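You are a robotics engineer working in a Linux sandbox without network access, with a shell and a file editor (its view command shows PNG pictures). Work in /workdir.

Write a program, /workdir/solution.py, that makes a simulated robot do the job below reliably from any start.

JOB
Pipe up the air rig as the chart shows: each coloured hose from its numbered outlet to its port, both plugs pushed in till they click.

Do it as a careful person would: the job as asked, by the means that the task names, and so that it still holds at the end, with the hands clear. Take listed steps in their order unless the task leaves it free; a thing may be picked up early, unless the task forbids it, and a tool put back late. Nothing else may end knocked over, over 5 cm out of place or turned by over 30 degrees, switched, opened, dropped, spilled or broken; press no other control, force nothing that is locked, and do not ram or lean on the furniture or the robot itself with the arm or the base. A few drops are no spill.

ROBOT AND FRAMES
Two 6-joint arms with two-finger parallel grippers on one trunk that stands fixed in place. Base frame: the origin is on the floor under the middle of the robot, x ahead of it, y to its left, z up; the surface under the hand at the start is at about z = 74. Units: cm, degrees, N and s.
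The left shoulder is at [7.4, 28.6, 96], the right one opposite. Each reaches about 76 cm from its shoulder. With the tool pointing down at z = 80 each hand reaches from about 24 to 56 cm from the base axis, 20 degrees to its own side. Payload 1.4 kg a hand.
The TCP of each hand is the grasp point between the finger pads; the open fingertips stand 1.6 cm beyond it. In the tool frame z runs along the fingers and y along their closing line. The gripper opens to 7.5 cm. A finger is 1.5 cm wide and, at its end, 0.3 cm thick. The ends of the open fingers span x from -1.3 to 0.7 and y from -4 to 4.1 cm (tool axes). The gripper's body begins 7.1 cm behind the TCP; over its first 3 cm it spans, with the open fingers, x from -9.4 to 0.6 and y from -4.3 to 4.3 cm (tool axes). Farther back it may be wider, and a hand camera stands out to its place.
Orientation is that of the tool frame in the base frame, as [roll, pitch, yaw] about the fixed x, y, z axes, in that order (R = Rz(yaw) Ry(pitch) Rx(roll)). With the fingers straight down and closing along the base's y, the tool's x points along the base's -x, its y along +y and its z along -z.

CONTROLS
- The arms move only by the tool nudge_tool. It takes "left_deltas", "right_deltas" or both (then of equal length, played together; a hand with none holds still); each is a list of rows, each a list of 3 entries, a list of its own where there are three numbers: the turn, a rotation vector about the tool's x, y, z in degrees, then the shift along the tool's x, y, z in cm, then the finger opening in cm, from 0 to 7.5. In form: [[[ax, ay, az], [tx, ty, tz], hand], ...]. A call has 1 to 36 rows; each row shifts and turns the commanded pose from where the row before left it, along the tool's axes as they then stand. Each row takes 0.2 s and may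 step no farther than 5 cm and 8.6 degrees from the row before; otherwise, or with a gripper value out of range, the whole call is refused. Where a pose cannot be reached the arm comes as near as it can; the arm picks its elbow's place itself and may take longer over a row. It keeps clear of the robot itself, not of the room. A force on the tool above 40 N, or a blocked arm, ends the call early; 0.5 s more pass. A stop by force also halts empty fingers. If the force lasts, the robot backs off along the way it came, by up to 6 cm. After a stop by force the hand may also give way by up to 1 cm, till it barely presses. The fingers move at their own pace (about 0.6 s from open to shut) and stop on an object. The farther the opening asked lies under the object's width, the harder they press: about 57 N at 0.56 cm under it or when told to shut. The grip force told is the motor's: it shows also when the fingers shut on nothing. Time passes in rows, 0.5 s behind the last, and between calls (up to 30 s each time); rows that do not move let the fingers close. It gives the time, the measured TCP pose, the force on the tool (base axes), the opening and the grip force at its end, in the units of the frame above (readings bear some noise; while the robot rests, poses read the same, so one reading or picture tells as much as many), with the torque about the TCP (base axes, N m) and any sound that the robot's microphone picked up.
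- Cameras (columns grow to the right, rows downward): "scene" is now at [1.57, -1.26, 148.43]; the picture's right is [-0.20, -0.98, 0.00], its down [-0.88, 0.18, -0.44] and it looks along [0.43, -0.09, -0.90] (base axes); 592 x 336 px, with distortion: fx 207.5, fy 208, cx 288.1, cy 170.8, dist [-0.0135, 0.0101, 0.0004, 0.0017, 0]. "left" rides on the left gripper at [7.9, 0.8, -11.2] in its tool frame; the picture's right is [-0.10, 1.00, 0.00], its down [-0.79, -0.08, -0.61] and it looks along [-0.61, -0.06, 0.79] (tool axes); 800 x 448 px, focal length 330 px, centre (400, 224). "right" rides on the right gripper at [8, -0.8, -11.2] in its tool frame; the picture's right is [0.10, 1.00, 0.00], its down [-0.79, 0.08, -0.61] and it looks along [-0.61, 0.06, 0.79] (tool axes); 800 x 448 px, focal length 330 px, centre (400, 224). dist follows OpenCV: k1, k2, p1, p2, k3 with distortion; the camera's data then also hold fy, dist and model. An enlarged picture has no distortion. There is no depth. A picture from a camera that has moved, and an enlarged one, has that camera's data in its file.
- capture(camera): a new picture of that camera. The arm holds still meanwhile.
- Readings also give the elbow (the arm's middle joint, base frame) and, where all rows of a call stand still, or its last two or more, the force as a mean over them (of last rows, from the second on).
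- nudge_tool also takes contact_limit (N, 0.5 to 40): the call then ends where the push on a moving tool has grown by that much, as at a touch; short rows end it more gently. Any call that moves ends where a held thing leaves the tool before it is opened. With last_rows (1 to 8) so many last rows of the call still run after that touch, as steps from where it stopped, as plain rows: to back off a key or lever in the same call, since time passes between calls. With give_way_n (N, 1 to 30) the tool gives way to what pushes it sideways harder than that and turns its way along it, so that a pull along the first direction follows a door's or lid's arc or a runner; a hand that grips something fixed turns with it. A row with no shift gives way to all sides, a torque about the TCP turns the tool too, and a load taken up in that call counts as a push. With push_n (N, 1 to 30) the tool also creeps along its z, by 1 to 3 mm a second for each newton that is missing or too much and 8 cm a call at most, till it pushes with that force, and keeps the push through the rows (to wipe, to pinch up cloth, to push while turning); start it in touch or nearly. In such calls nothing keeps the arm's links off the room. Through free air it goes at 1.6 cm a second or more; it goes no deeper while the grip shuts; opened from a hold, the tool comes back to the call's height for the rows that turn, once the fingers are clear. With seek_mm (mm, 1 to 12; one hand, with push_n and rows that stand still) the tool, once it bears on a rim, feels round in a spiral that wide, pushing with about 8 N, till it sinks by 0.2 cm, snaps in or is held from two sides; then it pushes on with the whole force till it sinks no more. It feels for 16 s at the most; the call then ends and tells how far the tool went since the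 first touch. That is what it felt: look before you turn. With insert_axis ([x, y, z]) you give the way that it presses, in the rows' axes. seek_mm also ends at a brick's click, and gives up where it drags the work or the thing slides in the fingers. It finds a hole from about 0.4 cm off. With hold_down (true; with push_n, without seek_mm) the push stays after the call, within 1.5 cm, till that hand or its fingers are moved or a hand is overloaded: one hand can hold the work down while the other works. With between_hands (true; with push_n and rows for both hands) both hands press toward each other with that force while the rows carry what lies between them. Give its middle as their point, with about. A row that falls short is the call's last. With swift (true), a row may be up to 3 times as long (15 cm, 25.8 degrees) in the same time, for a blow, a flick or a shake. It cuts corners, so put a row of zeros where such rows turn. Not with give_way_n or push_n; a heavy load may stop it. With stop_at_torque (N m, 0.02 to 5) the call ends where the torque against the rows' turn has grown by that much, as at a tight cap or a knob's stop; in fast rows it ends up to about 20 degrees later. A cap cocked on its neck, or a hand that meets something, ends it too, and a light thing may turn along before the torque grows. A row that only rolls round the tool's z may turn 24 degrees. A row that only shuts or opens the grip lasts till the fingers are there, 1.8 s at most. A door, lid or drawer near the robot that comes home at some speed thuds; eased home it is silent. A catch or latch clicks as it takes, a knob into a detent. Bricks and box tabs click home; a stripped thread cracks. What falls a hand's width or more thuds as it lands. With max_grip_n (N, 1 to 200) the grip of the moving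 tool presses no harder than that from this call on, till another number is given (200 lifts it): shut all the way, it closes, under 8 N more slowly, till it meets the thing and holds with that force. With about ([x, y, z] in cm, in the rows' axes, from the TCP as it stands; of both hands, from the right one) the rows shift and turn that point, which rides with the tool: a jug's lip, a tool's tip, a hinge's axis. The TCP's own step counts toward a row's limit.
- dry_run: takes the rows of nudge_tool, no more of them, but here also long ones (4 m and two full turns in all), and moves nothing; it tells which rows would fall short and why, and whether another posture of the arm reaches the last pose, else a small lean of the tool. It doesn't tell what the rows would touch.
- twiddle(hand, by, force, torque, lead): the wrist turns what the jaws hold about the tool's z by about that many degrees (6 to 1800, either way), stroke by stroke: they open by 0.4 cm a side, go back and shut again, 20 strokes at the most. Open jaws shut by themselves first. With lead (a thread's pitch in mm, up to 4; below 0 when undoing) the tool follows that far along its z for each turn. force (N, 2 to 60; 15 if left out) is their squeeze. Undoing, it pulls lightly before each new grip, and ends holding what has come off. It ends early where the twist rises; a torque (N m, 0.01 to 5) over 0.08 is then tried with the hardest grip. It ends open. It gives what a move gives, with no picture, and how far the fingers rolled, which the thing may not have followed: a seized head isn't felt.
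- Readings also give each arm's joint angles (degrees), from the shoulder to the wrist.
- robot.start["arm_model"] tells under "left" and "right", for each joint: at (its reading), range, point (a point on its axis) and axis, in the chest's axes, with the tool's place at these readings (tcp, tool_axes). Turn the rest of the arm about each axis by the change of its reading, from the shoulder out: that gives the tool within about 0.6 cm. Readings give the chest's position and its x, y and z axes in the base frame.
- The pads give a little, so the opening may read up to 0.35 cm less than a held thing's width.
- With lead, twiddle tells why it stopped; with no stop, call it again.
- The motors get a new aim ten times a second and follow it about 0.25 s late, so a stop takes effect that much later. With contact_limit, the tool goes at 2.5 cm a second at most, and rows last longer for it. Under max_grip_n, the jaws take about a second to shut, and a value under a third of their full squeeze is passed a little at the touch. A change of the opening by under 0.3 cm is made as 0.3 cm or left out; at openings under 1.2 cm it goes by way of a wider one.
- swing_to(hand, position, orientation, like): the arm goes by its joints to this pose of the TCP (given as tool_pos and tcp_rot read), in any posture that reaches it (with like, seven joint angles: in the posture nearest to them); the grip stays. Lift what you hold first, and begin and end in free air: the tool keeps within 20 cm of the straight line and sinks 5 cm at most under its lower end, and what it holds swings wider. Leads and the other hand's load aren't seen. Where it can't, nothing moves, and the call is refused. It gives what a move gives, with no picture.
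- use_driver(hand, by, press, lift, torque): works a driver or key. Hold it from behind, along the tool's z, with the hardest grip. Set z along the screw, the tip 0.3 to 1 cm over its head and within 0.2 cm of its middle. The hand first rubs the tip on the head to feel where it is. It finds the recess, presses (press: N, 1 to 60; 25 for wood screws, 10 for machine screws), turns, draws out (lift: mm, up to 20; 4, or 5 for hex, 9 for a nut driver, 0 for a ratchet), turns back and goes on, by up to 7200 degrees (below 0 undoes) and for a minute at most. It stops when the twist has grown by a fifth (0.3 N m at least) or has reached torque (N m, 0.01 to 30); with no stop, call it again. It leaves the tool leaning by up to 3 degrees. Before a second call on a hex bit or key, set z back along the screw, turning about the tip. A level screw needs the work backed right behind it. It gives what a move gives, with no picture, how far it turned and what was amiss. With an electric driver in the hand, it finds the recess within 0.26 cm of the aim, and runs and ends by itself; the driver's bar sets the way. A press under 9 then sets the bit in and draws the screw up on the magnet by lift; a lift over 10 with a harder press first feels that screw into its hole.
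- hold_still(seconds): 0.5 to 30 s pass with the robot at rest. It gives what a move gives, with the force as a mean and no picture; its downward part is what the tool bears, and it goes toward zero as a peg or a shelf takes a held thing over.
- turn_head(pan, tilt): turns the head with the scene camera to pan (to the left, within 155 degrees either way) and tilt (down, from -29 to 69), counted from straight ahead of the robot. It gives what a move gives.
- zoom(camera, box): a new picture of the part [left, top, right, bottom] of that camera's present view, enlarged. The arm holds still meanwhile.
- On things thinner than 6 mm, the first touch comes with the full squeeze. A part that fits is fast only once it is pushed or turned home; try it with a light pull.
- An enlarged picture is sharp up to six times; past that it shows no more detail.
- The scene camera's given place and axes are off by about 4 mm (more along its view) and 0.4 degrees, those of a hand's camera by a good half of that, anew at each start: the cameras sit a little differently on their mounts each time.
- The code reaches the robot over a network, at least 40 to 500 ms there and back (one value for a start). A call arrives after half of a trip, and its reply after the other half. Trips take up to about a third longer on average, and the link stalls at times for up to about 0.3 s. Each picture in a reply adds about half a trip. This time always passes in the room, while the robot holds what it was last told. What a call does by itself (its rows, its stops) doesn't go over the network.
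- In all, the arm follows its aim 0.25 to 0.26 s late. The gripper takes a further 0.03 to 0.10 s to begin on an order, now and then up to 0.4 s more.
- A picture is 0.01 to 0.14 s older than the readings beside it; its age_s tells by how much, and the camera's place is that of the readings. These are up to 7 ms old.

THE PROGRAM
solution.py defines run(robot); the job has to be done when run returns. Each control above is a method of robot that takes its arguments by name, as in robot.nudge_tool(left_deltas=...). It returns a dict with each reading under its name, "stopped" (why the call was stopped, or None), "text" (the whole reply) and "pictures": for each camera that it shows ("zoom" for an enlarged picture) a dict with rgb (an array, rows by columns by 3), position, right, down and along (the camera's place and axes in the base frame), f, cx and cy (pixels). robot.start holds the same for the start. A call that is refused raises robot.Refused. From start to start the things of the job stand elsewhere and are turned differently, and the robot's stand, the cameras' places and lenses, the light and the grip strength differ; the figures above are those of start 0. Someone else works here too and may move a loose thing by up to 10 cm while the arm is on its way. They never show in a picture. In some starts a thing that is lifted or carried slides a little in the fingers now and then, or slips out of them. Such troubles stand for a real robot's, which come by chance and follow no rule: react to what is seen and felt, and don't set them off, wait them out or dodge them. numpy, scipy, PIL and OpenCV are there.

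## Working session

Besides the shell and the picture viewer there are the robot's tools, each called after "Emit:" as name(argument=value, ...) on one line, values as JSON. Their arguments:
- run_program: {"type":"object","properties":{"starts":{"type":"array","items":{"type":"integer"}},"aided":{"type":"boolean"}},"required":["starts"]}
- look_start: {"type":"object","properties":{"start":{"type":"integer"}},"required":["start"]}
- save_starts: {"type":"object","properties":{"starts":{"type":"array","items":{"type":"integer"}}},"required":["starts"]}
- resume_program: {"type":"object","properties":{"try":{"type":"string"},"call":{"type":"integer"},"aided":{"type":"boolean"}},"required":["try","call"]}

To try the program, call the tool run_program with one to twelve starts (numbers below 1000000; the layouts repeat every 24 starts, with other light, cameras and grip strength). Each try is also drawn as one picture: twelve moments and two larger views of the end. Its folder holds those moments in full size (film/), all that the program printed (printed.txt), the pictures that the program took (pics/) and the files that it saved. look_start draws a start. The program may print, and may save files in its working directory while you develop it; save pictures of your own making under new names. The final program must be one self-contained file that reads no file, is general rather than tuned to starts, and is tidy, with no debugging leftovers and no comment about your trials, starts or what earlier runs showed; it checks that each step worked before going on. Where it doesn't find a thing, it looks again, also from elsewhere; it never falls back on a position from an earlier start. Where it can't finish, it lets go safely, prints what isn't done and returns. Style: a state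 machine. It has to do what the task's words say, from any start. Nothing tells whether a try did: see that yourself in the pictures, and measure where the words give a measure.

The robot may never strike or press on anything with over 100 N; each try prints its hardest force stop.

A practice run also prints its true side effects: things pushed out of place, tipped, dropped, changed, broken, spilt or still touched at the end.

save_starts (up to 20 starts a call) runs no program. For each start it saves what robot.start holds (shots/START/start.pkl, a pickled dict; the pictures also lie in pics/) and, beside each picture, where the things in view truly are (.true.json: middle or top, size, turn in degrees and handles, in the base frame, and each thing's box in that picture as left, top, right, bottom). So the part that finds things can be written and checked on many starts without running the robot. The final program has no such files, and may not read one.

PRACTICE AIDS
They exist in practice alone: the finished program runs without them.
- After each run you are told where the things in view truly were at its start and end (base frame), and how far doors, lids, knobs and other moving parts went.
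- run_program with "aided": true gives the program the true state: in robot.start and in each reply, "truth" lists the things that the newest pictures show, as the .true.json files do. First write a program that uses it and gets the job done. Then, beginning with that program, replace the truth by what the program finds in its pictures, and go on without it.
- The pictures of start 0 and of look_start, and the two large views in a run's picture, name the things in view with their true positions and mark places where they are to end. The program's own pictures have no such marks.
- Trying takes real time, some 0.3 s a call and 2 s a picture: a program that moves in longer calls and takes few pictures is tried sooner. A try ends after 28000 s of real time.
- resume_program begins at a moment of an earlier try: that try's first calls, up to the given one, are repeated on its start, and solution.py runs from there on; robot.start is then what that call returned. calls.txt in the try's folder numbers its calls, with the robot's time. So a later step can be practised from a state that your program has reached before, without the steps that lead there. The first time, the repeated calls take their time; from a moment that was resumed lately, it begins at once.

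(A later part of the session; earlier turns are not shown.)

```bash
cd /workdir && cat src/60_plan.py src/70_job.py; cat dev/hook.py dev/b.sh
```

```text
# ---------------------------------------------------------------- planning

BAND = 3.2  # a plug this near to the side of a socket would end under that socket's hose
SPACING = 5.0  # between plugs that are laid aside
SPAN = 28.0  # a plug may lie this far from the socket of its hose's other end


class Move:
    """What an arm is to take, and where that goes: into a socket, or to a spot on the bench."""

    def __init__(self, arm, plug, grasp, socket=None, spot=None):
        self.arm, self.plug, self.socket, self.spot = arm, plug, socket, spot
        self.place, self.heading, self.tilt, self.opening, self.behind = grasp  # behind: how far up the hose


class Planner:
    """Chooses the next move so that no plugged hose comes to lie over a loose plug."""

    def __init__(self, rig, bench, chart, filled, failures):
        self.rig, self.bench, self.failures = rig, bench, failures
        self.arms = list(rig.arms.values())
        self.chart = chart
        self.across = {plug: rig.local(plug.place)[1] for plug in bench.plugs}
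        self.open = {colour: [name for name in names if name not in filled] for colour, names in chart.items()}
        self.open = {colour: names for colour, names in self.open.items() if names}

    def next_move(self):
        for colour in dict.fromkeys(order[0] for order in sorted(itertools.permutations(self.open), key=self.effort)):
            blockers = self.blockers(colour)
            move = self.lay_aside(blockers) if blockers else self.connect(colour)
            if move:
                return move
        return next(filter(None, map(self.connect, self.open)), None)

    def band(self, colours):
        """From where to where across the bench these hoses are still to lie."""
        offsets = [Rig.SOCKETS[name] for colour in colours for name in self.open[colour]]
        return min(offsets) - BAND, max(offsets) + BAND

    def blockers(self, colour):
        """The plugs of other loose hoses where this hose is to lie."""
        low, high = self.band([colour])
        return [plug for plug in self.bench.plugs if plug.colour != colour and low + 0.5 < self.across[plug] < high - 0.5]

    def way_aside(self, colour):
        """The side (1 for left) and the distance of the edge beyond which a hose is in no other's way."""
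        low, high = self.band([other for other in self.open if other != colour])
        middle = np.mean([self.across[plug] for plug in self.bench.plugs if plug.colour == colour])
        return (1, high) if middle > (low + high) / 2 else (-1, -low)

    def effort(self, order):
        """Ranks an order of the hoses: one that is begun comes first, and little has to be laid aside."""
        blockers = {plug for k, colour in enumerate(order) for plug in self.blockers(colour) if plug.colour in order[k:]}
        total = 0.0
        for plug in blockers:
            side, edge = self.way_aside(plug.colour)
            total += 5 + edge - side * self.across[plug]
        return len(self.open[order[0]]), round(total), [-self.band([colour])[0] for colour in order]

    def lay_aside(self, blockers):
        """Moves a plug of a hose that is in the way outward, the outer plug first."""
        for colour in dict.fromkeys(plug.colour for plug in blockers):
            side, edge = self.way_aside(colour)
            plugs = sorted((plug for plug in self.bench.plugs if plug.colour == colour), key=lambda p: side * self.across[p])
            for rank, plug in reversed(list(enumerate(plugs))):
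                goal = edge + rank * SPACING + 0.5
                if side * self.across[plug] < goal - 1.5:
                    wish = self.rig.point([-8, side * goal, 0])
                    move = self.shift(plug, self.arms, wish, side * self.bench.local[..., 1] > goal - 0.5)
                    if move:
                        return move
        return None

    def connect(self, colour):
        """The next move of a hose toward its sockets."""
        plugs = [plug for plug in self.bench.plugs if plug.colour == colour]
        middle = np.mean([self.across[plug] for plug in plugs]) if plugs else 0.0
        name = min(self.open[colour], key=lambda name: abs(Rig.SOCKETS[name] - middle))
        socket = self.rig.socket(name)
        plugs.sort(key=lambda plug: np.linalg.norm(plug.place - socket))
        entry = grip_pose(socket - 1.5 * self.rig.axes[:, 0], self.rig.place[2], PLUG_TILTS[0], Rig.HEIGHT - TABLE - 0.5)
        arms = [arm for arm in self.arms if arm.reaches(entry)] or [arm for arm in self.arms if arm.reaches(entry, elbow=15)]
        arms.sort(key=lambda arm: np.linalg.norm(arm.chain.points[0] - socket))
        for plug, arm in itertools.product(plugs, arms):
            for grasp in self.plug_grasps(plug, [(0, tilt) for tilt in PLUG_TILTS]):
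                if self.can_take(arm, grasp):
                    return Move(arm, plug, grasp, socket=name)
        for by_hose, plug in itertools.product((False, True), plugs):
            move = self.shift(plug, arms, plug.place, True, by_hose)
            if move:
                return move
        return None

    def failed(self, place):
        return sum(np.linalg.norm((place - other)[:2]) < 1.2 for other in self.failures)

    def plug_grasps(self, plug, leans):
        """Grasps of a plug's sleeve, for each (turn against the plug, tilt) of the hand."""
        room = self.bench.room(plug, self.bench.hose_at(plug))
        if plug.score > 0 and self.failed(plug.place) < 2:
            for swing, tilt in leans:
                opening = finger_opening(self.bench, room, plug.place, plug.heading + swing, (3.0, 2.5, 2.1))
                if opening:
                    yield plug.place, plug.heading + swing, tilt, opening, 0.0

    def hose_grasps(self, plug):
        """Grasps of a plug's hose where it lies free, those nearest to the plug first."""
        length = self.bench.trace(plug.colour, plug.point(-TAIL))
        for place, heading, along in self.bench.stretches(plug.colour, length):
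            room = self.bench.room(passed=(np.abs(length - along) < 3) | self.bench.near(place - 2 * level(heading), place + 2 * level(heading), 0.5))
            for swing in (0, 180):
                opening = finger_opening(self.bench, room, place, heading + swing, (2.4, 1.8))
                if opening and not self.failed(place):
                    yield place, heading + swing, 15.0, opening, (along + TAIL) * (1 if swing == 0 else -1)

    def can_take(self, arm, grasp):
        pose = grip_pose(*grasp[:3])
        return arm.reaches(pose) and hand_fits(self.rig, pose)

    def shift(self, plug, takers, wish, allowed, by_hose=None):
        """A move that lays a plug near a wished place, where one of these arms can take it to plug it in."""
        grasps = itertools.chain(
            [] if by_hose else self.plug_grasps(plug, itertools.product((0, 180), (*PLUG_TILTS, 10))),
            [] if by_hose is False else self.hose_grasps(plug))
        spots = self.spots(plug, takers, wish, allowed)
        arms = sorted(self.arms, key=lambda arm: np.linalg.norm(arm.chain.points[0] - plug.place))
        for grasp in grasps:
            _, held_heading, tilt, _, behind = grasp
            swing = wrap(held_heading - plug.heading) if behind == 0 else 90 - 90 * np.sign(behind)
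            for arm in filter(lambda arm: self.can_take(arm, grasp), arms):
                spots, untried = itertools.tee(spots)
                for place, heading in itertools.islice(untried, 60):
                    spot = place - abs(behind) * level(heading), heading + swing
                    if self.can_take(arm, (*spot, tilt)):
                        return Move(arm, plug, grasp, spot=spot)
        return None

    def spots(self, plug, takers, wish, allowed):
        """Free places and headings on the bench where one of these arms could take a plug, the best first."""
        bench = self.bench
        room = bench.room(plug, bench.hose_at(plug))
        allowed = allowed & (room > 1.2) & (bench.local[..., 0] < -6)
        for name in set(self.chart[plug.colour]) - set(self.open[plug.colour]):
            allowed = allowed & bench.near(self.rig.socket(name), self.rig.socket(name), SPAN)
        places = bench.POINTS[::4, ::4][allowed[::4, ::4]] + [0, 0, SLEEVE_RADIUS - HOSE_RADIUS]
        reach = np.min([np.linalg.norm((places - arm.chain.points[0])[:, :2], axis=1) for arm in takers], axis=0)
        places = places[(reach < 56) & (np.linalg.norm(places - plug.place, axis=1) > 2)]
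        options = []
        for heading in range(-75, 76, 15):
            sides = np.min([room[bench.cells(places + along * level(heading))] for along in (-1.3, 0.3)], axis=0)
            ends = np.min([room[bench.cells(places + along * level(heading))] for along in (-3, 2.8)], axis=0)
            cost = np.linalg.norm((places - wish)[:, :2], axis=1) + abs(heading) / 10
            cost += 8 * np.maximum(3.3 - sides, 0) + 4 * np.maximum(2.0 - ends, 0)
            options += [(cost[k], k, heading) for k in np.flatnonzero((sides > 2.0) & (ends > 0.6))]
        for _, k, heading in sorted(options)[:1500]:
            margins = [(places[k] + 2 * level(heading), heading + swing, PLUG_TILTS[0]) for swing in (-12, 12)]
            if any(all(self.can_take(arm, grasp) for grasp in margins) for arm in takers):
                yield places[k], heading


# ---------------------------------------------------------------- the job

class Job:
    """The state machine: each state is a method that gives the next one."""
    MOST_MOVES = 45

    def __init__(self, robot):
        self.robot = robot
        self.arms = {side: Arm(robot, side) for side in SIDES}
        self.rig = Rig(self.arms)
        self.chart = {}  # the two sockets of each colour
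        self.filled = {}  # the colour in each socket whose plug has clicked
        self.failures = []  # places where a grasp did not work
        self.moves = 0
        self.busy = None  # the arm that is over the bench
        self.bench = self.move = self.held = None

    def run(self):
        state = self.find_rig
        while state:
            try:
                state = state()
            except Trouble as trouble:
                print("trouble:", trouble)
                state = self.recover

    # ---- getting about

    def park(self, arm):
        rest = np.array([24.0, 44.0 * SIDES[arm.side], 95.0]), hand_axes(0, 5)
        arm.move(*([rest] if self.rig.place is None else route(arm, self.rig, arm.pose, rest)), opening=7.5)

    def go(self, arm, pose, opening=None):
        """Brings an arm to a pose, once the other one is out of the way."""
        if self.busy not in (arm, None):
            self.park(self.busy)
        self.busy = arm
        arm.move(*([pose] if self.rig.place is None else route(arm, self.rig, arm.pose, pose)), opening=opening)

    def look_from(self, arm, place, heading, tilt):
        self.go(arm, within_reach(arm, (np.array(place, float), hand_axes(heading, tilt))), 7.5)
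        return arm.look()

    # ---- states

    def find_rig(self):
        """Finds the rig with each hand's camera and calibrates that arm on it."""
        for arm in self.arms.values():
            self.park(arm)
        for side, sign in SIDES.items():
            arm = self.arms[side]
            views = [self.look_from(arm, (x, y * sign, z), 0, tilt)
                     for x, y, z, tilt in ((42, 38, 94, 10), (42, 18, 94, 15), (27, 14, 94, 5), (40, 0, 89, 28))]
            views[0].balance()
            print(side, 'tips', self.rig.measure_fingertips(views))
            first = next((view for view in sorted(views, key=lambda view: -len(ring_blobs(view))) if self.rig.find(view)), None)
            if first is None:
                raise Trouble("the rig is not seen")
            for view in sorted(views, key=lambda view: np.linalg.norm(view.q - first.q))[1:]:
                self.rig.add(view, reach=1.5)
            for y, heading, tilt in ((20, -30, 30), (-3, 15, 25), (10, 0, 30)):
                place = self.rig.place[0] - 11, y * sign, 87 if heading else 84
                self.rig.add(self.look_from(arm, place, heading * sign, tilt), reach=1.5)
        print(self.rig.place, [arm.mount for arm in self.arms.values()])
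        return self.read_chart

    def read_chart(self):
        self.chart = {"blue": ("1", "LID DOWN"), "red": ("2", "LID UP"), "yellow": ("3", "SWING OVER"),
                      "black": ("4", "CLAMP SHUT"), "green": ("5", "SWING HOME")}
        return self.survey

    def loose(self):
        counts = {colour: sum(name not in self.filled for name in names) for colour, names in self.chart.items()}
        return {colour: count for colour, count in counts.items() if count}

    def survey(self):
        """Looks over the bench."""
        if not self.loose() or self.moves >= self.MOST_MOVES:
            return self.finish
        stations = [self.rig.point([u, v, 0]) for u, v in
                    ((-2, 38), (-12, 22), (-26, 24), (-26, -2), (-12, 2), (-12, -18), (-26, -26), (-2, -38))]
        views = []
        for side in sorted(SIDES, key=lambda side: self.arms[side] is not self.busy):
            arm = self.arms[side]
            own = [place for place in stations if (place[1] > 0) == (side == "left")]
            for x, y, _ in sorted(own, key=lambda place: abs(place[1]), reverse=arm is not self.busy):
                tilt = next((t for t in (0, 5, 10) if arm.reaches((np.array([max(x, 25), y, 94]), hand_axes(0, t)))), 15)
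                view = self.look_from(arm, (max(x, 25), y, 94), 0, tilt)
                view.labels = label_view(view, self.rig)
                views.append(view)
        self.bench = Bench(self.rig, views, self.loose(), self.filled)
        return self.choose

    def choose(self):
        self.move = Planner(self.rig, self.bench, self.chart, self.filled, self.failures).next_move()
        self.moves += 1
        if self.move is None:
            return self.finish
        return self.take_hose if self.move.behind else self.take_plug

    def hover(self):
        """Looks from just above the grasp; gives that view's bench."""
        move = self.move
        self.failures.append(move.place)
        self.go(move.arm, shifted(grip_pose(move.place, move.heading, move.tilt), 3.5 * UP), move.opening)
        view = move.arm.look()
        view.labels = label_view(view, self.rig)
        return Bench(self.rig, [view], {move.plug.colour: 2}, self.filled)

    def shut_on(self, pose, opening, narrowest, widest):
        """Goes down to a pose and shuts the fingers there on something of such a width."""
        arm = self.move.arm
        arm.move(shifted(pose, 1.6 * UP), opening=opening)
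        arm.settle(shifted(pose, 1.4 * UP), GRIP, 0.2, 2)
        arm.move(shifted(pose, 0.2 * UP), step=0.7)
        print("  down %.2f" % arm.settle(pose, GRIP, 0.12, 3), arm.pose[0] - pose[0], arm.force)
        arm.play([], 0.0, still=5)
        if not narrowest < arm.width < widest:
            arm.play([], opening, still=4)
            raise Trouble("the fingers shut on %.1f cm" % arm.width)

    def take_plug(self):
        move, arm = self.move, self.move.arm
        bench = self.hover()
        plug = min(bench.plugs, key=lambda plug: np.linalg.norm(plug.place - move.place), default=None)
        if plug is None or np.linalg.norm(plug.place - move.place) > 1.5 or abs(wrap(plug.heading - move.plug.heading)) > 25:
            raise Trouble("the plug is not where it was")
        heading = move.heading + wrap(plug.heading - move.plug.heading)
        opening = finger_opening(bench, bench.room(plug, bench.hose_at(plug)), plug.place, heading, (3.0, 2.5, 2.1))
        if opening is None:
            raise Trouble("the fingers have no room")
        self.shut_on(grip_pose(plug.place, heading, move.tilt), opening, 1.0, 1.4)
        place, tool = arm.pose
        along = tool.T @ plug.axes[:, 0] * [1, 0, 1]
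        left = np.array([0, np.sign(tool[:, 1] @ plug.axes[:, 1]), 0])
        self.held = Plug(plug.colour, (plug.place - place) @ tool * [1, 0, 1], np.c_[unit(along), left, np.cross(unit(along), left)])
        self.failures.pop()
        return self.align if move.socket else self.lay

    def take_hose(self):
        move = self.move
        bench = self.hover()
        length = bench.trace(move.plug.colour, move.place + 4.5 * level(move.heading))
        bits = [bit for bit in bench.stretches(move.plug.colour, length) if np.linalg.norm(bit[0] - move.place) < 1.2]
        if not bits:
            raise Trouble("the hose is not where it was")
        place, heading, _ = min(bits, key=lambda bit: np.linalg.norm(bit[0] - move.place))
        self.shut_on(grip_pose(place, move.heading + wrap(2 * (heading - move.heading)) / 2, move.tilt, 0.0), move.opening, 0.12, 0.7)
        return self.lay

    def lay(self):
        """Lays what is held on its spot, drawing it back a little so that it lies straight."""
        move, arm = self.move, self.move.arm
        pose = grip_pose(*move.spot, move.tilt, 0.25)
        ahead = np.sign(move.behind) * level(move.spot[1])
        self.go(arm, within_reach(arm, shifted(pose, 3 * UP + 3 * ahead)))
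        arm.move(shifted(pose, 0.4 * UP))
        arm.settle(pose, GRIP, 0.2, 2)
        return self.let_go

    def let_go(self):
        arm = self.move.arm
        arm.play([], 2.6, still=4)
        self.held = None
        arm.move(shifted(arm.pose, 5 * UP))
        return self.survey

    def align(self):
        """Brings the plug's tip before its socket, by what the hand's camera shows of both."""
        arm, name, inward = self.move.arm, self.move.socket, self.rig.axes[:, 0]
        hole = self.rig.socket(name)
        self.go(arm, placing(self.held, hole - (TIP + 1.7) * inward, self.rig.axes))
        for _ in range(3):
            arm.settle(placing(self.held, hole - (TIP + 1.7) * inward, self.rig.axes), self.held.point(TIP), 0.15, 2)
            view = arm.look(HAND_ZOOM)
            self.held, self.camera = fit_held(view, self.held), (view.position - view.tool[0]) @ view.tool[1]
            seen, score = find_hole(view, self.rig, name, self.held)
            miss = self.rig.local(arm.pose[0] + arm.pose[1] @ self.held.point(TIP)) - self.rig.local(hole if seen is None else seen)
            print("  held", self.held.place, "pitch %.1f score %.2f" % (np.degrees(np.arcsin((hand_axes(0, self.move.tilt) @ self.held.axes)[2, 0])), self.held.score), "hole", None if seen is None else seen - self.rig.socket(name), "%.2f" % score, "miss", miss)
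            if score > 0.6:
                hole = seen
                if np.linalg.norm(miss[1:]) < 0.35:
                    break
        self.hole = hole
        return self.push

    def entry(self, depth):
        return placing(self.held, self.hole + (depth - TIP) * self.rig.axes[:, 0], self.rig.axes)

    def tip(self):
        place, tool = self.move.arm.pose
        return (place + tool @ self.held.point(TIP) - self.hole) @ self.rig.axes

    def press(self, force, rows, still=3):
        """Pushes the held plug along the socket's axis, building the force up over some rows."""
        arm = self.move.arm
        before = arm.command
        target = arm.joints_for(self.entry(max(self.tip()[0], 0) + 0.15))
        command = target + np.clip((target - arm.q) / 0.3, -1, 1) * arm.lag(target)
        command += arm.strain(target, self.held.place, force * self.rig.axes[:, 0])
        arm.play([before + (command - before) * (k + 1) / rows for k in range(rows)], still=still)
        print("    F", force, self.tip(), arm.force, (arm.reply["stopped"] or "")[:60], "snap" in arm.reply["text"])
        return "snap" in arm.reply["text"]

    def relax(self):
        arm = self.move.arm
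        arm.play([arm.q], still=2)
        print("    relaxed", self.tip())

    def push(self):
        arm = self.move.arm
        arm.move(self.entry(-0.7), step=0.6)
        print("  pre %.2f" % arm.settle(self.entry(-0.45), self.held.point(TIP), 0.06, 6), self.tip())
        for force in (1, 3):
            self.press(force, 1, 2)
        touch = self.tip()[0]
        clicked = self.press(12, 4)
        self.relax()
        entered = self.tip()[0] > touch + 0.3
        if entered:
            for force in (21, 23, 25):
                clicked = clicked or self.press(force, 8)
                self.relax()
                if clicked:
                    break
        arm.look(HAND_ZOOM)
        if clicked:
            self.filled[self.move.socket] = self.held.colour
            print(self.held.colour, "clicked in", self.move.socket)
            self.tries = 0
            return self.let_go
        if not entered:
            sight = unit(self.held.point(TIP) - self.camera)
            self.held.place = self.held.place - sight * (self.tip()[0] - 0.15) / (sight @ self.held.axes[:, 0])
        self.tries = getattr(self, "tries", 0) + 1
        if self.tries > 4:
            return None
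        arm.move(self.entry(-1.7))
        return self.align

    def recover(self):
        self.moves += 1
        if self.moves > self.MOST_MOVES:
            return None
        if self.busy and self.move and self.busy.opening == 0:
            return self.let_go
        return self.survey

    def finish(self):
        for arm in self.arms.values():
            self.park(arm)
        print("not done:", [name for names in self.chart.values() for name in names if name not in self.filled])


def run(robot):
    Job(robot).run()

# ---- dev hook
import pickle, time as _time
np.set_printoptions(precision=2, suppress=True, linewidth=200)
LOG = []
class _Robot:
    def __init__(s, robot):
        s._r = robot; s.start = robot.start; s.Refused = robot.Refused; s.n = 0; s.truth = {}; s.t = 0
    def __getattr__(s, name):
        f = getattr(s._r, name)
        def g(**k):
            r = f(**k); s.n += 1; s.t = r.get('t', s.t)
            if r.get('truth') is not None: s.truth = r['truth']
            return r
        return g
_look = Arm.look
def look(s, box=None):
    v = _look(s, box)
    LOG.append(dict(n=s.robot.n, side=s.side, box=box, reply={k: x for k, x in s.reply.items() if k not in ('pictures', 'truth', 'text', 'arm_model')},
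                    truth=s.robot.truth, offset=s.offset.copy(), mount=s.mount.copy(), base=s.base.copy(), gains=s.gains.copy(), q=s.q.copy(), tag=TAG[0], rig=JOB[0].rig.place, held=JOB[0].held and (JOB[0].held.colour, JOB[0].held.place, JOB[0].held.axes), socket=JOB[0].move and JOB[0].move.socket, filled=dict(JOB[0].filled), qs={k: a.q.copy() for k, a in JOB[0].arms.items()}, k=len(MAPS)))
    return v
TAG = ['']
PAL=np.array([(0,100,255),(255,0,0),(255,220,0),(0,0,0),(0,170,0),(220,220,200),(255,0,255),(120,120,120)],np.uint8)
def draw_bench(b,move=None,k=2):
    im=cv2.resize(PAL[b.map],None,fx=k,fy=k,interpolation=cv2.INTER_NEAREST)
    P=lambda p:tuple(int((i+.5)*k) for i in b.cells(p)[::-1])
    m=cv2.resize(np.uint8(b.fixed),None,fx=k,fy=k,interpolation=cv2.INTER_NEAREST)>0; im[m]=im[m]*0.8
    for p in b.plugs: cv2.arrowedLine(im,P(p.point(-2)),P(p.point(3)),[int(c) for c in PAL[COLOURS.index(p.colour)]],4,tipLength=.3)
    for n in Rig.SOCKETS: cv2.circle(im,P(b.rig.socket(n)),3,(0,255,255),-1)
    if move:
        cv2.circle(im,P(move.place),8,(0,255,255),2)
        cv2.line(im,P(move.place),P(b.rig.socket(move.socket) if move.socket else move.spot[0]),(0,255,255),1)
        if move.spot: cv2.arrowedLine(im,P(move.spot[0]),P(move.spot[0]+3*level(move.spot[1])),(0,200,200),2)
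    return im
MAPS = []
def _wrap(name):
    f = getattr(Job, name)
    def g(s):
        TAG[0] = name
        r = f(s)
        if name == 'choose':
            m = s.move
            print('#%d call %d t %.0f n=%d' % (len(MAPS), s.robot.n, s.robot.t, len(s.bench.plugs)), m and '%s %s %s h%.0f t%.0f o%.1f b%.0f -> %s' % (m.arm.side, m.plug.colour, m.place[:2], m.heading, m.tilt, m.opening, m.behind, m.socket or (m.spot[0][:2], round(m.spot[1]))))
            MAPS.append(0); cv2.imwrite('map%02d.png' % (len(MAPS) - 1), draw_bench(s.bench, m)[::-1, ::-1, ::-1])
        return r
    setattr(Job, name, g)
for _n in ('find_rig', 'read_chart', 'survey', 'choose', 'take_plug', 'take_hose', 'lay', 'let_go', 'align', 'push', 'recover', 'finish'): _wrap(_n)
JOB = []
PLAYS = []
_play = Arm.play
def play(s, commands, opening=None, still=2, via=()):
    q0 = s.q.copy(); r = _play(s, commands, opening, still, via)
    PLAYS.append(dict(n=s.robot.n, side=s.side, tag=TAG[0], k=len(MAPS), q0=q0, cmd=commands[-1] if len(commands) else None, q=s.q.copy(), stop=r, offset=s.offset, base=s.base, mount=s.mount,
        reply={k: x for k, x in s.reply.items() if k.startswith(s.side)}, snap='snap' in s.reply['text'], heard=[l for l in s.reply['text'].split('\n') if 'heard' in l]))
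    if PLAYS[-1]['heard'] and not PLAYS[-1]['snap']: print('  HEARD', TAG[0], PLAYS[-1]['heard'])
    return r
Arm.play = play
_init = Job.__init__
def _i(s, r): _init(s, r); JOB.append(s)
Job.__init__ = _i
Arm.look = look
_run = run
def run(robot):
    r = _Robot(robot)
    try: _run(r)
    finally:
        pickle.dump(dict(start={k: x for k, x in robot.start.items() if k != 'pictures'}, log=LOG, plays=PLAYS), open('log.pkl', 'wb'))
        print('calls', r.n, 't', r.t, 'cpu', round(_time.process_time(), 1))
cd /workdir && cat src/*.py dev/hook.py > solution.py && python -m py_compile solution.py && rm -rf __pycache__
```

```bash
cd /workdir && ls runs | tail -8; for d in runs/022_*; do echo == $d; wc -l $d/printed.txt; ls $d | head -50 | tr '\n' ' '; done
```

```text
020_start2
021_start0
021_start2
021_start5
022_start0
022_start13
022_start15
022_start2
== runs/022_start0
113 runs/022_start0/printed.txt
calls.txt film film.png log.pkl map00.png map01.png map02.png map03.png map04.png map05.png map06.png map07.png map08.png map09.png pics printed.txt solution.py == runs/022_start13
174 runs/022_start13/printed.txt
calls.txt film film.png log.pkl map00.png map01.png map02.png map03.png map04.png map05.png map06.png map07.png map08.png map09.png map10.png map11.png map12.png map13.png map14.png map15.png pics printed.txt solution.py == runs/022_start15
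82 runs/022_start15/printed.txt
calls.txt film film.png log.pkl map00.png map01.png map02.png map03.png map04.png map05.png map06.png pics printed.txt solution.py == runs/022_start2
225 runs/022_start2/printed.txt
calls.txt film film.png log.pkl map00.png map01.png map02.png map03.png map04.png map05.png map06.png map07.png map08.png map09.png map10.png map11.png map12.png map13.png map14.png map15.png map16.png map17.png map18.png map19.png map20.png map21.png map22.png map23.png map24.png pics printed.txt solution.py 
```

```bash
cd /workdir && cat runs/022_start2/printed.txt | cut -c1-170 | head -170
```

```text
left tips True
right tips True
[47.84  5.06 -0.78] [array([0.25, 0.08, 0.  , 0.06, 0.03, 0.13]), array([ 0.05,  0.13,  0.11,  0.14, -0.05,  0.01])]
#0 call 48 t 90 n=10 left black [43.54 23.77] h-4 t30 o3.0 b0 -> (array([40., 32.]), 0)
  down 0.04 [ 0.03 -0.02 -0.01] [ 0.9 -1.4  3.5]
#1 call 77 t 150 n=10 left black [43.44 16.77] h-17 t35 o3.0 b0 -> (array([40., 27.]), 0)
  down 0.04 [-0.01  0.03 -0.01] [-1.2  1.6  4.6]
#2 call 109 t 218 n=10 left blue [42.57  4.34] h-11 t30 o3.0 b0 -> 1
  down 0.10 [-0.02  0.01  0.1 ] [0.6 1.1 5. ]
  held [-0.07 -0.08  1.41] pitch 0.3 score 0.50 hole [0.   0.04 0.02] 0.97 miss [-2.03 -0.23 -0.07]
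  pre 0.04 [-0.46 -0.02  0.03]
    F 1 [ 0.02 -0.07 -0.04] [-6.9  2.3  1.8]  False
    F 3 [ 0.21 -0.08  0.11] [-8.5  2.6 -0.1]  False
    F 12 [1.18 0.09 0.15] [-18.3   4.1  -0.2]  False
    relaxed [ 0.98  0.14 -0.01]
    F 21 [1.61 0.02 0.07] [ 0.1 -0.7  0. ] stopped in row 11 (left hand): the arm was blocked; the comm True
    relaxed [ 1.5   0.05 -0.02]
blue clicked in 1
#3 call 150 t 303 n=9 left blue [41.4  -2.46] h-30 t30 o3.0 b0 -> LID DOWN
  down 0.34 [-0.05  0.28  0.17] [-6.3  6.6 10.3]
  held [-0.58 -0.06  1.74] pitch 2.7 score 0.50 hole [ 0.    0.03 -0.08] 0.97 miss [-1.08 -0.06  0.11]
  pre 0.10 [-0.52  0.03 -0.07]
    F 1 [0.31 0.17 0.14] [-7.6  1.4  1.7]  False
    F 3 [0.34 0.19 0.14] [-11.5   3.2   1.7]  False
    F 12 [0.66 0.3  0.34] [-21.7   4.9   0.1]  False
    relaxed [0.34 0.39 0.14]
  held [-0.48 -0.08  1.62] pitch 2.4 score 0.48 hole [-0.   -0.02 -0.1 ] 0.96 miss [-1.46  0.18  0.1 ]
  pre 0.03 [-0.44 -0.03  0.02]
    F 1 [0.24 0.06 0.08] [-7.4  0.1  0.4]  False
    F 3 [ 0.51  0.01 -0.01] [-10.5   1.8   0.7]  False
    F 12 [1.37 0.14 0.16] [-21.4   3.7  -1. ]  False
    relaxed [ 1.1   0.22 -0.01]
    F 21 [1.68 0.09 0.05] [-1.4 -1.2  0.2] stopped in row 11 (left hand): the arm was blocked; the comm True
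    relaxed [ 1.56  0.11 -0.01]
blue clicked in LID DOWN
#4 call 212 t 429 n=8 left red [41.53 -8.48] h-16 t30 o3.0 b0 -> 2
  down 0.36 [ 0.26 -0.06  0.23] [-1.   1.1  5.8]
  held [-0.01 -0.08  1.51] pitch 1.6 score 0.51 hole [-0.   -0.03  0.13] 0.94 miss [-1.36  0.17 -0.22]
  pre 0.08 [-0.37  0.02 -0.01]
    F 1 [ 0.45  0.04 -0.  ] [-9.3  3.4  1.2]  False
    F 3 [ 0.77  0.03 -0.19] [-9.6  3.5  1.2]  False
    F 12 [ 0.89  0.05 -0.15] [-1.7 -0.7 -0.2] stopped in row 7 (left hand): the arm was blocked; the comma False
    relaxed [ 0.84  0.07 -0.22]
  held [ 0.36 -0.02  0.98] pitch -0.2 score 0.49 hole [ 0.    0.03 -0.04] 0.95 miss [-1.43 -0.02 -0.01]
  pre 0.02 [-0.45  0.02  0.  ]
    F 1 [-0.12  0.3  -0.15] [-10.3   3.8   1.2]  False
    F 3 [-0.05  0.25 -0.09] [-10.7   5.    1.4]  False
    F 12 [0.24 0.34 0.06] [-17.5   5.6   0.5]  False
    relaxed [-0.05  0.45 -0.12]
  held [ 0.21 -0.05  1.18] pitch 0.6 score 0.51 hole [0.   0.01 0.09] 0.95 miss [-1.68  0.05 -0.11]
  pre 0.04 [-0.43  0.03 -0.02]
    F 1 [ 0.11  0.31 -0.03] [-9.2  2.7  1.5]  False
    F 3 [ 0.16  0.27 -0.01] [-10.2   6.5   2.5]  False
    F 12 [0.44 0.39 0.15] [-20.2   7.8   1.2]  False
    relaxed [0.21 0.44 0.01]
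  held [ 0.19 -0.06  1.17] pitch 0.6 score 0.51 hole [-0.   -0.04  0.11] 0.94 miss [-1.48  0.23 -0.17]
  pre 0.03 [-0.48 -0.01  0.01]
    F 1 [ 0.21  0.18 -0.01] [-8.   4.1  0.4]  False
    F 3 [ 0.46  0.1  -0.02] [-9.   3.6  0.9]  False
    F 12 [1.29 0.19 0.12] [-18.5   6.4   0.3]  False
    relaxed [ 1.09  0.26 -0.03]
    F 21 [2.15 0.4  0.27] [-29.3   5.9  -1.8]  True
    relaxed [ 1.66  0.34 -0.01]
red clicked in 2
#5 call 309 t 621 n=7 left red [38.36 -9.07] h-46 t30 o3.0 b0 -> LID UP
  down 0.40 [ 0.26 -0.01  0.3 ] [ 1.9 -1.2  8. ]
  held [-0.   -0.03  1.54] pitch 1.4 score 0.48 hole [ 0.    0.12 -0.21] 0.97 miss [-1.68 -0.04  0.27]
  pre 0.06 [-0.48  0.04 -0.04]
    F 1 [0.24 0.03 0.21] [-7.6 -0.6  1.7]  False
    F 3 [ 0.55 -0.03  0.02] [-9.5  0.5  0.7]  False
    F 12 [1.39 0.1  0.22] [-17.6  -0.1  -2.6]  False
    relaxed [1.09 0.12 0.02]
    F 21 [1.83 0.02 0.14] [-1.1 -1.9 -1.2] stopped in row 11 (left hand): the arm was blocked; the comm True
    relaxed [ 1.67  0.04 -0.  ]
red clicked in LID UP
#6 call 356 t 720 n=6 left black [40.25 26.87] h1 t30 o3.0 b0 -> 4
  down 0.22 [ 0.21 -0.03 -0.  ] [ 5.7 -0.7 -3.2]
  held [-0.27 -0.05  1.39] pitch 2.2 score 0.34 hole [-0.   -0.06  0.19] 0.95 miss [-1.48 -0.06 -0.11]
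  pre 0.16 [-0.53  0.11 -0.09]
    F 1 [0.22 0.08 0.06] [-11.    6.3   2.7]  False
    F 3 [0.32 0.05 0.08] [-10.2   5.7   2.4]  False
    F 12 [1.09 0.2  0.21] [-18.    5.6   1.2]  False
    relaxed [0.91 0.21 0.09]
    F 21 [1.95 0.44 0.32] [-29.4   7.5   0.2]  True
    relaxed [1.53 0.33 0.09]
black clicked in 4
#7 call 404 t 818 n=5 right black [37.84 25.77] h55 t39 o3.0 b0 -> CLAMP SHUT
trouble: the plug is not where it was
#8 call 423 t 858 n=5 right black [37.71 25.71] h55 t39 o3.0 b0 -> CLAMP SHUT
trouble: the plug is not where it was
#9 call 443 t 903 n=5 left black [35.49 22.28] h55 t15 o2.4 b4 -> (array([35.58, 27.  ]), 0)
trouble: the hose is not where it was
#10 call 462 t 940 n=5 left black [34.87 21.22] h54 t15 o2.4 b5 -> (array([34.58, 27.  ]), 0)
  down 0.20 [0.16 0.02 0.1 ] [-4.2  1.1  3.4]
#11 call 495 t 1009 n=5 left black [39.81 25.05] h36 t30 o3.0 b0 -> CLAMP SHUT
  down 0.14 [0.1  0.08 0.04] [ 4.1 -1.5 -1.7]
  held [-0.28 -0.06  1.45] pitch 0.5 score 0.30 hole [-0.   -0.09  0.48] 0.79 miss [-1.59  0.38 -1.09]
  held [-0.34 -0.09  1.5 ] pitch 1.8 score 0.30 hole [-0.   -0.11  0.47] 0.97 miss [-1.37  0.05  0.2 ]
  pre 0.30 [-0.23  0.1   0.17]
    F 1 [ 0.16  0.21 -0.26] [-11.8   9.2   1.2]  False
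    F 3 [0.27 0.03 0.17] [-13.6  12.5  -1.6]  False
    F 12 [1.24 0.18 0.13] [-13.2   2.5  -0.6]  False
    relaxed [1.11 0.18 0.03]
    F 21 [1.79 0.49 0.14] [-33.3  15.5   0.5]  False
    relaxed [ 1.34  0.22 -0.01]
    F 23 [1.91 0.57 0.16] [-36.3  15.9   1.1]  False
    relaxed [ 1.36  0.21 -0.  ]
    F 25 [2.02 0.6  0.22] [-36.1  12.5  -0.3]  False
    relaxed [1.35 0.22 0.  ]
  held [-0.31 -0.09  1.52] pitch 0.8 score 0.32 hole [-0.   -0.19  0.41] 0.94 miss [-1.5   0.42 -0.74]
  held [-0.27 -0.11  1.49] pitch 1.3 score 0.29 hole [-0.   -0.19  0.39] 0.95 miss [-1.46  0.24 -0.03]
  pre 0.21 [-0.38  0.18 -0.09]
    F 1 [ 0.18  0.12 -0.07] [-10.5  10.4   1.5]  False
    F 3 [0.45 0.04 0.02] [-12.2  12.1   1.2]  False
    F 12 [1.18 0.26 0.04] [-23.   12.8   1.1]  False
    relaxed [1.08 0.23 0.01]
    F 21 [2.02 0.53 0.17] [-27.7  12.5  -2.9]  True
    relaxed [1.69 0.27 0.02]
black clicked in CLAMP SHUT
#12 call 571 t 1163 n=4 left yellow [51.29 36.68] h-23 t15 o2.4 b11 -> (array([30.97, 34.96]), -15)
  down 0.20 [-0.16  0.01 -0.1 ] [1.4 1.6 1.1]
#13 call 605 t 1234 n=4 left yellow [39.4  32.93] h-10 t15 o2.4 b4 -> (array([36.58, 29.  ]), 0)
trouble: the hose is not where it was
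#14 call 625 t 1276 n=4 left yellow [37.13 33.33] h-8 t15 o2.4 b6 -> (array([34.58, 30.  ]), 0)
  down 0.11 [0.06 0.09 0.02] [1.5 0.2 3.5]
#15 call 658 t 1343 n=4 left yellow [41.7  29.63] h-4 t30 o3.0 b0 -> 3
  down 0.31 [ 0.29 -0.    0.13] [ 3.5  1.1 -3.4]
  held [-0.18 -0.04  1.51] pitch 1.1 score 0.49 hole [0.   0.   0.13] 0.96 miss [-1.34 -0.09  0.02]
  pre 0.33 [-0.2  -0.11  0.19]
    F 1 [0.26 0.07 0.03] [-9.7  3.8  0.9]  False
    F 3 [ 0.38 -0.02  0.04] [-11.2   6.6   2. ]  False
    F 12 [1.18 0.16 0.24] [-17.9   5.8  -0.2]  False
    relaxed [0.97 0.22 0.09]
    F 21 [2.01 0.38 0.35] [-29.9   7.7  -0.4]  True
    relaxed [1.57 0.3  0.07]
yellow clicked in 3
#16 call 706 t 1440 n=3 left yellow [44.43 31.43] h43 t30 o3.0 b0 -> (array([34.,  3.]), 0)
  down 0.01 [-0.01  0.01 -0.  ] [ 5.  -2.4 -3.3]
#17 call 740 t 1511 n=3 left yellow [36.49  9.58] h31 t15 o2.4 b4 -> (array([33.58,  7.  ]), 0)
trouble: the hose is not where it was
#18 call 760 t 1552 n=3 left yellow [34.6   8.44] h30 t15 o2.4 b6 -> (array([31.58,  7.  ]), 0)
  down 0.44 [ 0.38 -0.04  0.18] [0.3 1.2 5.6]
#19 call 794 t 1622 n=3 left yellow [32.95  8.37] h18 t15 o2.4 b7 -> (array([30.57, 11.71]), -30)
  down 0.51 [0.46 0.02 0.2 ] [0.6 0.3 6.3]
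#20 call 828 t 1693 n=3 left yellow [37.41 11.54] h5 t15 o2.4 b4 -> (array([31.58,  8.  ]), 0)
trouble: the hose is not where it was
#21 call 848 t 1735 n=3 left yellow [36.09 11.39] h3 t15 o2.4 b5 -> (array([31.76,  9.4 ]), -15)
  down 0.45 [0.41 0.02 0.17] [-0.4  0.9  5. ]
#22 call 882 t 1805 n=3 left yellow [34.29 10.95] h11 t15 o2.4 b5 -> (array([31.58,  8.  ]), 0)
  down 0.49 [ 0.45 -0.01  0.18] [-1.   3.1  5.8]
#23 call 916 t 1874 n=3 right yellow [38.11 10.48] h2 t30 o3.0 b0 -> SWING OVER
trouble: the fingers have no room
#24 call 935 t 1912 n=3 right yellow [38.24 10.65] h4 t30 o3.0 b0 -> SWING OVER
  down 1.26 [-0.85 -0.86  0.18] [-8.  -9.7  7.2]
  held [-1.39  0.04  2.15] pitch -3.7 score 0.38 hole [ 0.    0.06 -0.1 ] 0.80 miss [-2.15 -0.54 -1.02]
  held [-1.53  0.05  2.28] pitch -2.5 score 0.38 hole [0.   0.13 0.01] 0.81 miss [-2.61 -0.69 -0.96]
  held [-1.51  0.05  2.31] pitch -4.2 score 0.38 hole [ 0.    0.02 -0.08] 0.81 miss [-2.79 -0.49 -0.85]
  pre 1.36 [-1.44 -0.5  -0.8 ]
    F 1 [-0.29 -0.53 -0.2 ] [-5.7 -1.9  1.9]  False
    F 3 [ 0.26 -0.36  0.2 ] [-3.5 -3.3  1.9]  False
    F 12 [ 1.52 -0.1   1.19] [-14.5  -2.1   0.1]  False
    relaxed [ 0.74 -0.48  0.51]
    F 21 [ 1.86 -0.35  1.25] [-29.4  -4.5   3.5]  False
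    relaxed [ 1.13 -0.63  0.73]
    F 23 [ 1.9  -0.68  1.18] [-35.   -4.8   4.4]  False
    relaxed [ 0.9  -1.03  0.47]
    F 25 [ 1.93 -0.95  1.21] [-34.3  -7.6   3.1]  False
    relaxed [ 1.14 -1.25  0.78]
  held [-1.54  0.09  2.35] pitch -3.8 score 0.38 hole [ 0.    0.26 -0.1 ] 0.93 miss [-2.69 -0.83 -0.67]
  held [-1.52  0.07  2.39] pitch -4.2 score 0.39 hole [ 0.    0.06 -0.13] 0.82 miss [-2.86 -0.54 -0.87]
```

```bash
cd /workdir && sed -n '925,960p' runs/022_start2/calls.txt | cut -c1-260; cat runs/022_start2/printed.txt | cut -c1-170 | tail -55
```

```text
925 1895.0 s nudge_tool
926 1898.1 s nudge_tool
927 1898.6 s capture
928 1902.2 s nudge_tool
929 1902.7 s capture
930 1905.4 s nudge_tool
931 1906.0 s capture
932 1909.0 s nudge_tool
933 1909.6 s capture
934 1912.5 s nudge_tool
935 1912.9 s capture
936 1917.8 s nudge_tool
937 1923.0 s nudge_tool
938 1923.5 s capture
939 1925.4 s nudge_tool
940 1927.4 s nudge_tool
941 1929.6 s nudge_tool
942 1931.5 s nudge_tool
943 1933.6 s nudge_tool
944 1935.6 s nudge_tool
945 1937.7 s nudge_tool
946 1939.9 s nudge_tool
947 1944.3 s nudge_tool
948 1946.2 s nudge_tool
949 1948.2 s nudge_tool
950 1948.7 s zoom
951 1951.1 s nudge_tool
952 1953.0 s nudge_tool
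953 1953.6 s zoom
954 1955.9 s nudge_tool
955 1957.9 s nudge_tool
956 1958.4 s zoom
957 1960.9 s nudge_tool
958 1962.9 s nudge_tool
959 1964.9 s nudge_tool
960 1967.0 s nudge_tool
  held [-1.56  0.07  2.45] pitch -3.4 score 0.39 hole [ 0.    0.09 -0.03] 0.95 miss [-2.18 -0.41 -0.5 ]
  pre 1.27 [-1.36 -0.5  -0.73]
    F 1 [-0.39 -0.46 -0.31] [-6.  -0.7  1.8]  False
    F 3 [ 0.14 -0.22  0.08] [-3.  -1.1  0.7]  False
    F 12 [1.65 0.05 1.17] [-14.3  -4.5   0.6]  False
    relaxed [ 0.99 -0.25  0.62]
    F 21 [ 1.99 -0.26  1.25] [-31.7  -2.9   3.2]  False
    relaxed [ 1.21 -0.57  0.68]
    F 23 [ 2.05 -0.59  1.21] [-32.8  -4.1   3.5]  False
    relaxed [ 1.22 -0.86  0.64]
    F 25 [ 2.07 -0.94  1.19] [-34.9  -5.2   2.3]  False
    relaxed [ 1.45 -1.16  0.92]
  held [-1.61  0.07  2.51] pitch -2.8 score 0.39 hole [ 0.    0.07 -0.12] 0.87 miss [-2.65 -0.73 -0.71]
  held [-1.67  0.08  2.58] pitch -2.6 score 0.42 hole [ 0.    0.04 -0.09] 0.81 miss [-2.7  -0.6  -0.88]
  held [-1.75  0.1   2.64] pitch -1.5 score 0.42 hole [0.   0.11 0.  ] 0.81 miss [-2.6  -0.5  -0.83]
  pre 0.82 [-1.06 -0.35 -0.43]
    F 1 [-0.64 -0.65 -0.5 ] [-7.1 -1.2  2.5]  False
    F 3 [ 0.57 -0.07  0.36] [-4.9 -2.6  1.9]  False
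    F 12 [1.95 0.19 1.31] [-19.   -2.1   1. ]  False
    relaxed [ 1.54 -0.01  0.99]
    F 21 [ 2.28 -0.2   1.3 ] [-31.5  -2.8   4.5]  False
    relaxed [ 1.4  -0.56  0.57]
    F 23 [ 2.29 -0.55  1.16] [-32.7  -5.2   1.1]  False
    relaxed [ 1.58 -0.81  0.82]
    F 25 [ 2.38 -0.76  1.23] [-38.6  -6.9   5.4]  False
    relaxed [ 1.54 -1.09  0.69]
  held [-1.76  0.07  2.68] pitch -1.8 score 0.40 hole [ 0.    0.03 -0.1 ] 0.96 miss [-2.24 -0.46 -0.37]
  held [-1.78  0.09  2.7 ] pitch -2.4 score 0.41 hole [ 0.    0.12 -0.  ] 0.96 miss [-2.01 -0.44 -0.4 ]
  held [-1.75  0.07  2.71] pitch -3.0 score 0.40 hole [ 0.    0.06 -0.03] 0.84 miss [-2.78 -0.53 -0.77]
  pre 1.03 [-1.26 -0.34 -0.54]
    F 1 [-0.41 -0.49 -0.15] [-5.4 -1.2  1.9]  False
    F 3 [0.71 0.07 0.72] [-3.9 -0.3  2.6]  False
    F 12 [1.99 0.28 1.59] [-19.9  -2.    3.7]  False
    relaxed [ 1.29 -0.06  0.99]
    F 21 [ 2.31 -0.14  1.54] [-32.1  -3.4   6.9]  False
    relaxed [ 1.8  -0.32  1.13]
    F 23 [ 2.4  -0.36  1.42] [-36.7  -3.4   4.5]  False
    relaxed [ 1.53 -0.65  0.92]
    F 25 [ 2.43 -0.64  1.41] [-38.8  -5.6   5.7]  False
    relaxed [ 1.71 -0.84  1.19]
  held [-1.75  0.08  2.72] pitch -1.9 score 0.40 hole [ 0.    0.06 -0.13] 0.96 miss [-2.48 -0.45 -0.38]
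  held [-1.79  0.1   2.76] pitch -2.3 score 0.43 hole [ 0.    0.06 -0.1 ] 0.82 miss [-2.71 -0.54 -0.82]
  held [-1.8   0.1   2.78] pitch -1.6 score 0.41 hole [0.   0.14 0.  ] 0.96 miss [-2.13 -0.41 -0.47]
  pre 0.64 [-0.91 -0.16 -0.41]
    F 1 [-0.36 -0.39 -0.41] [-5.8 -1.2  1.4]  False
    F 3 [ 0.31 -0.18  0.11] [-3.4 -1.2 -0.5]  False
    F 12 [2.04 0.05 1.33] [-13.9  -1.7   3. ]  False
    relaxed [ 1.38 -0.27  0.76]
    F 21 [ 2.41 -0.32  1.3 ] [-32.5  -4.1   4.3]  False
    relaxed [ 1.86 -0.46  0.91]
    F 23 [ 2.48 -0.5   1.16] [-37.   -3.1   5.5]  False
    relaxed [ 1.74 -0.73  0.57]
    F 25 [ 2.07 -0.56  0.78] [-1.5  1.6 -1. ] stopped in row 11 (right hand): the arm was blocked; the com False
    relaxed [ 1.87 -0.64  0.64]
calls 1090 t 2230.0 cpu 46.7
```

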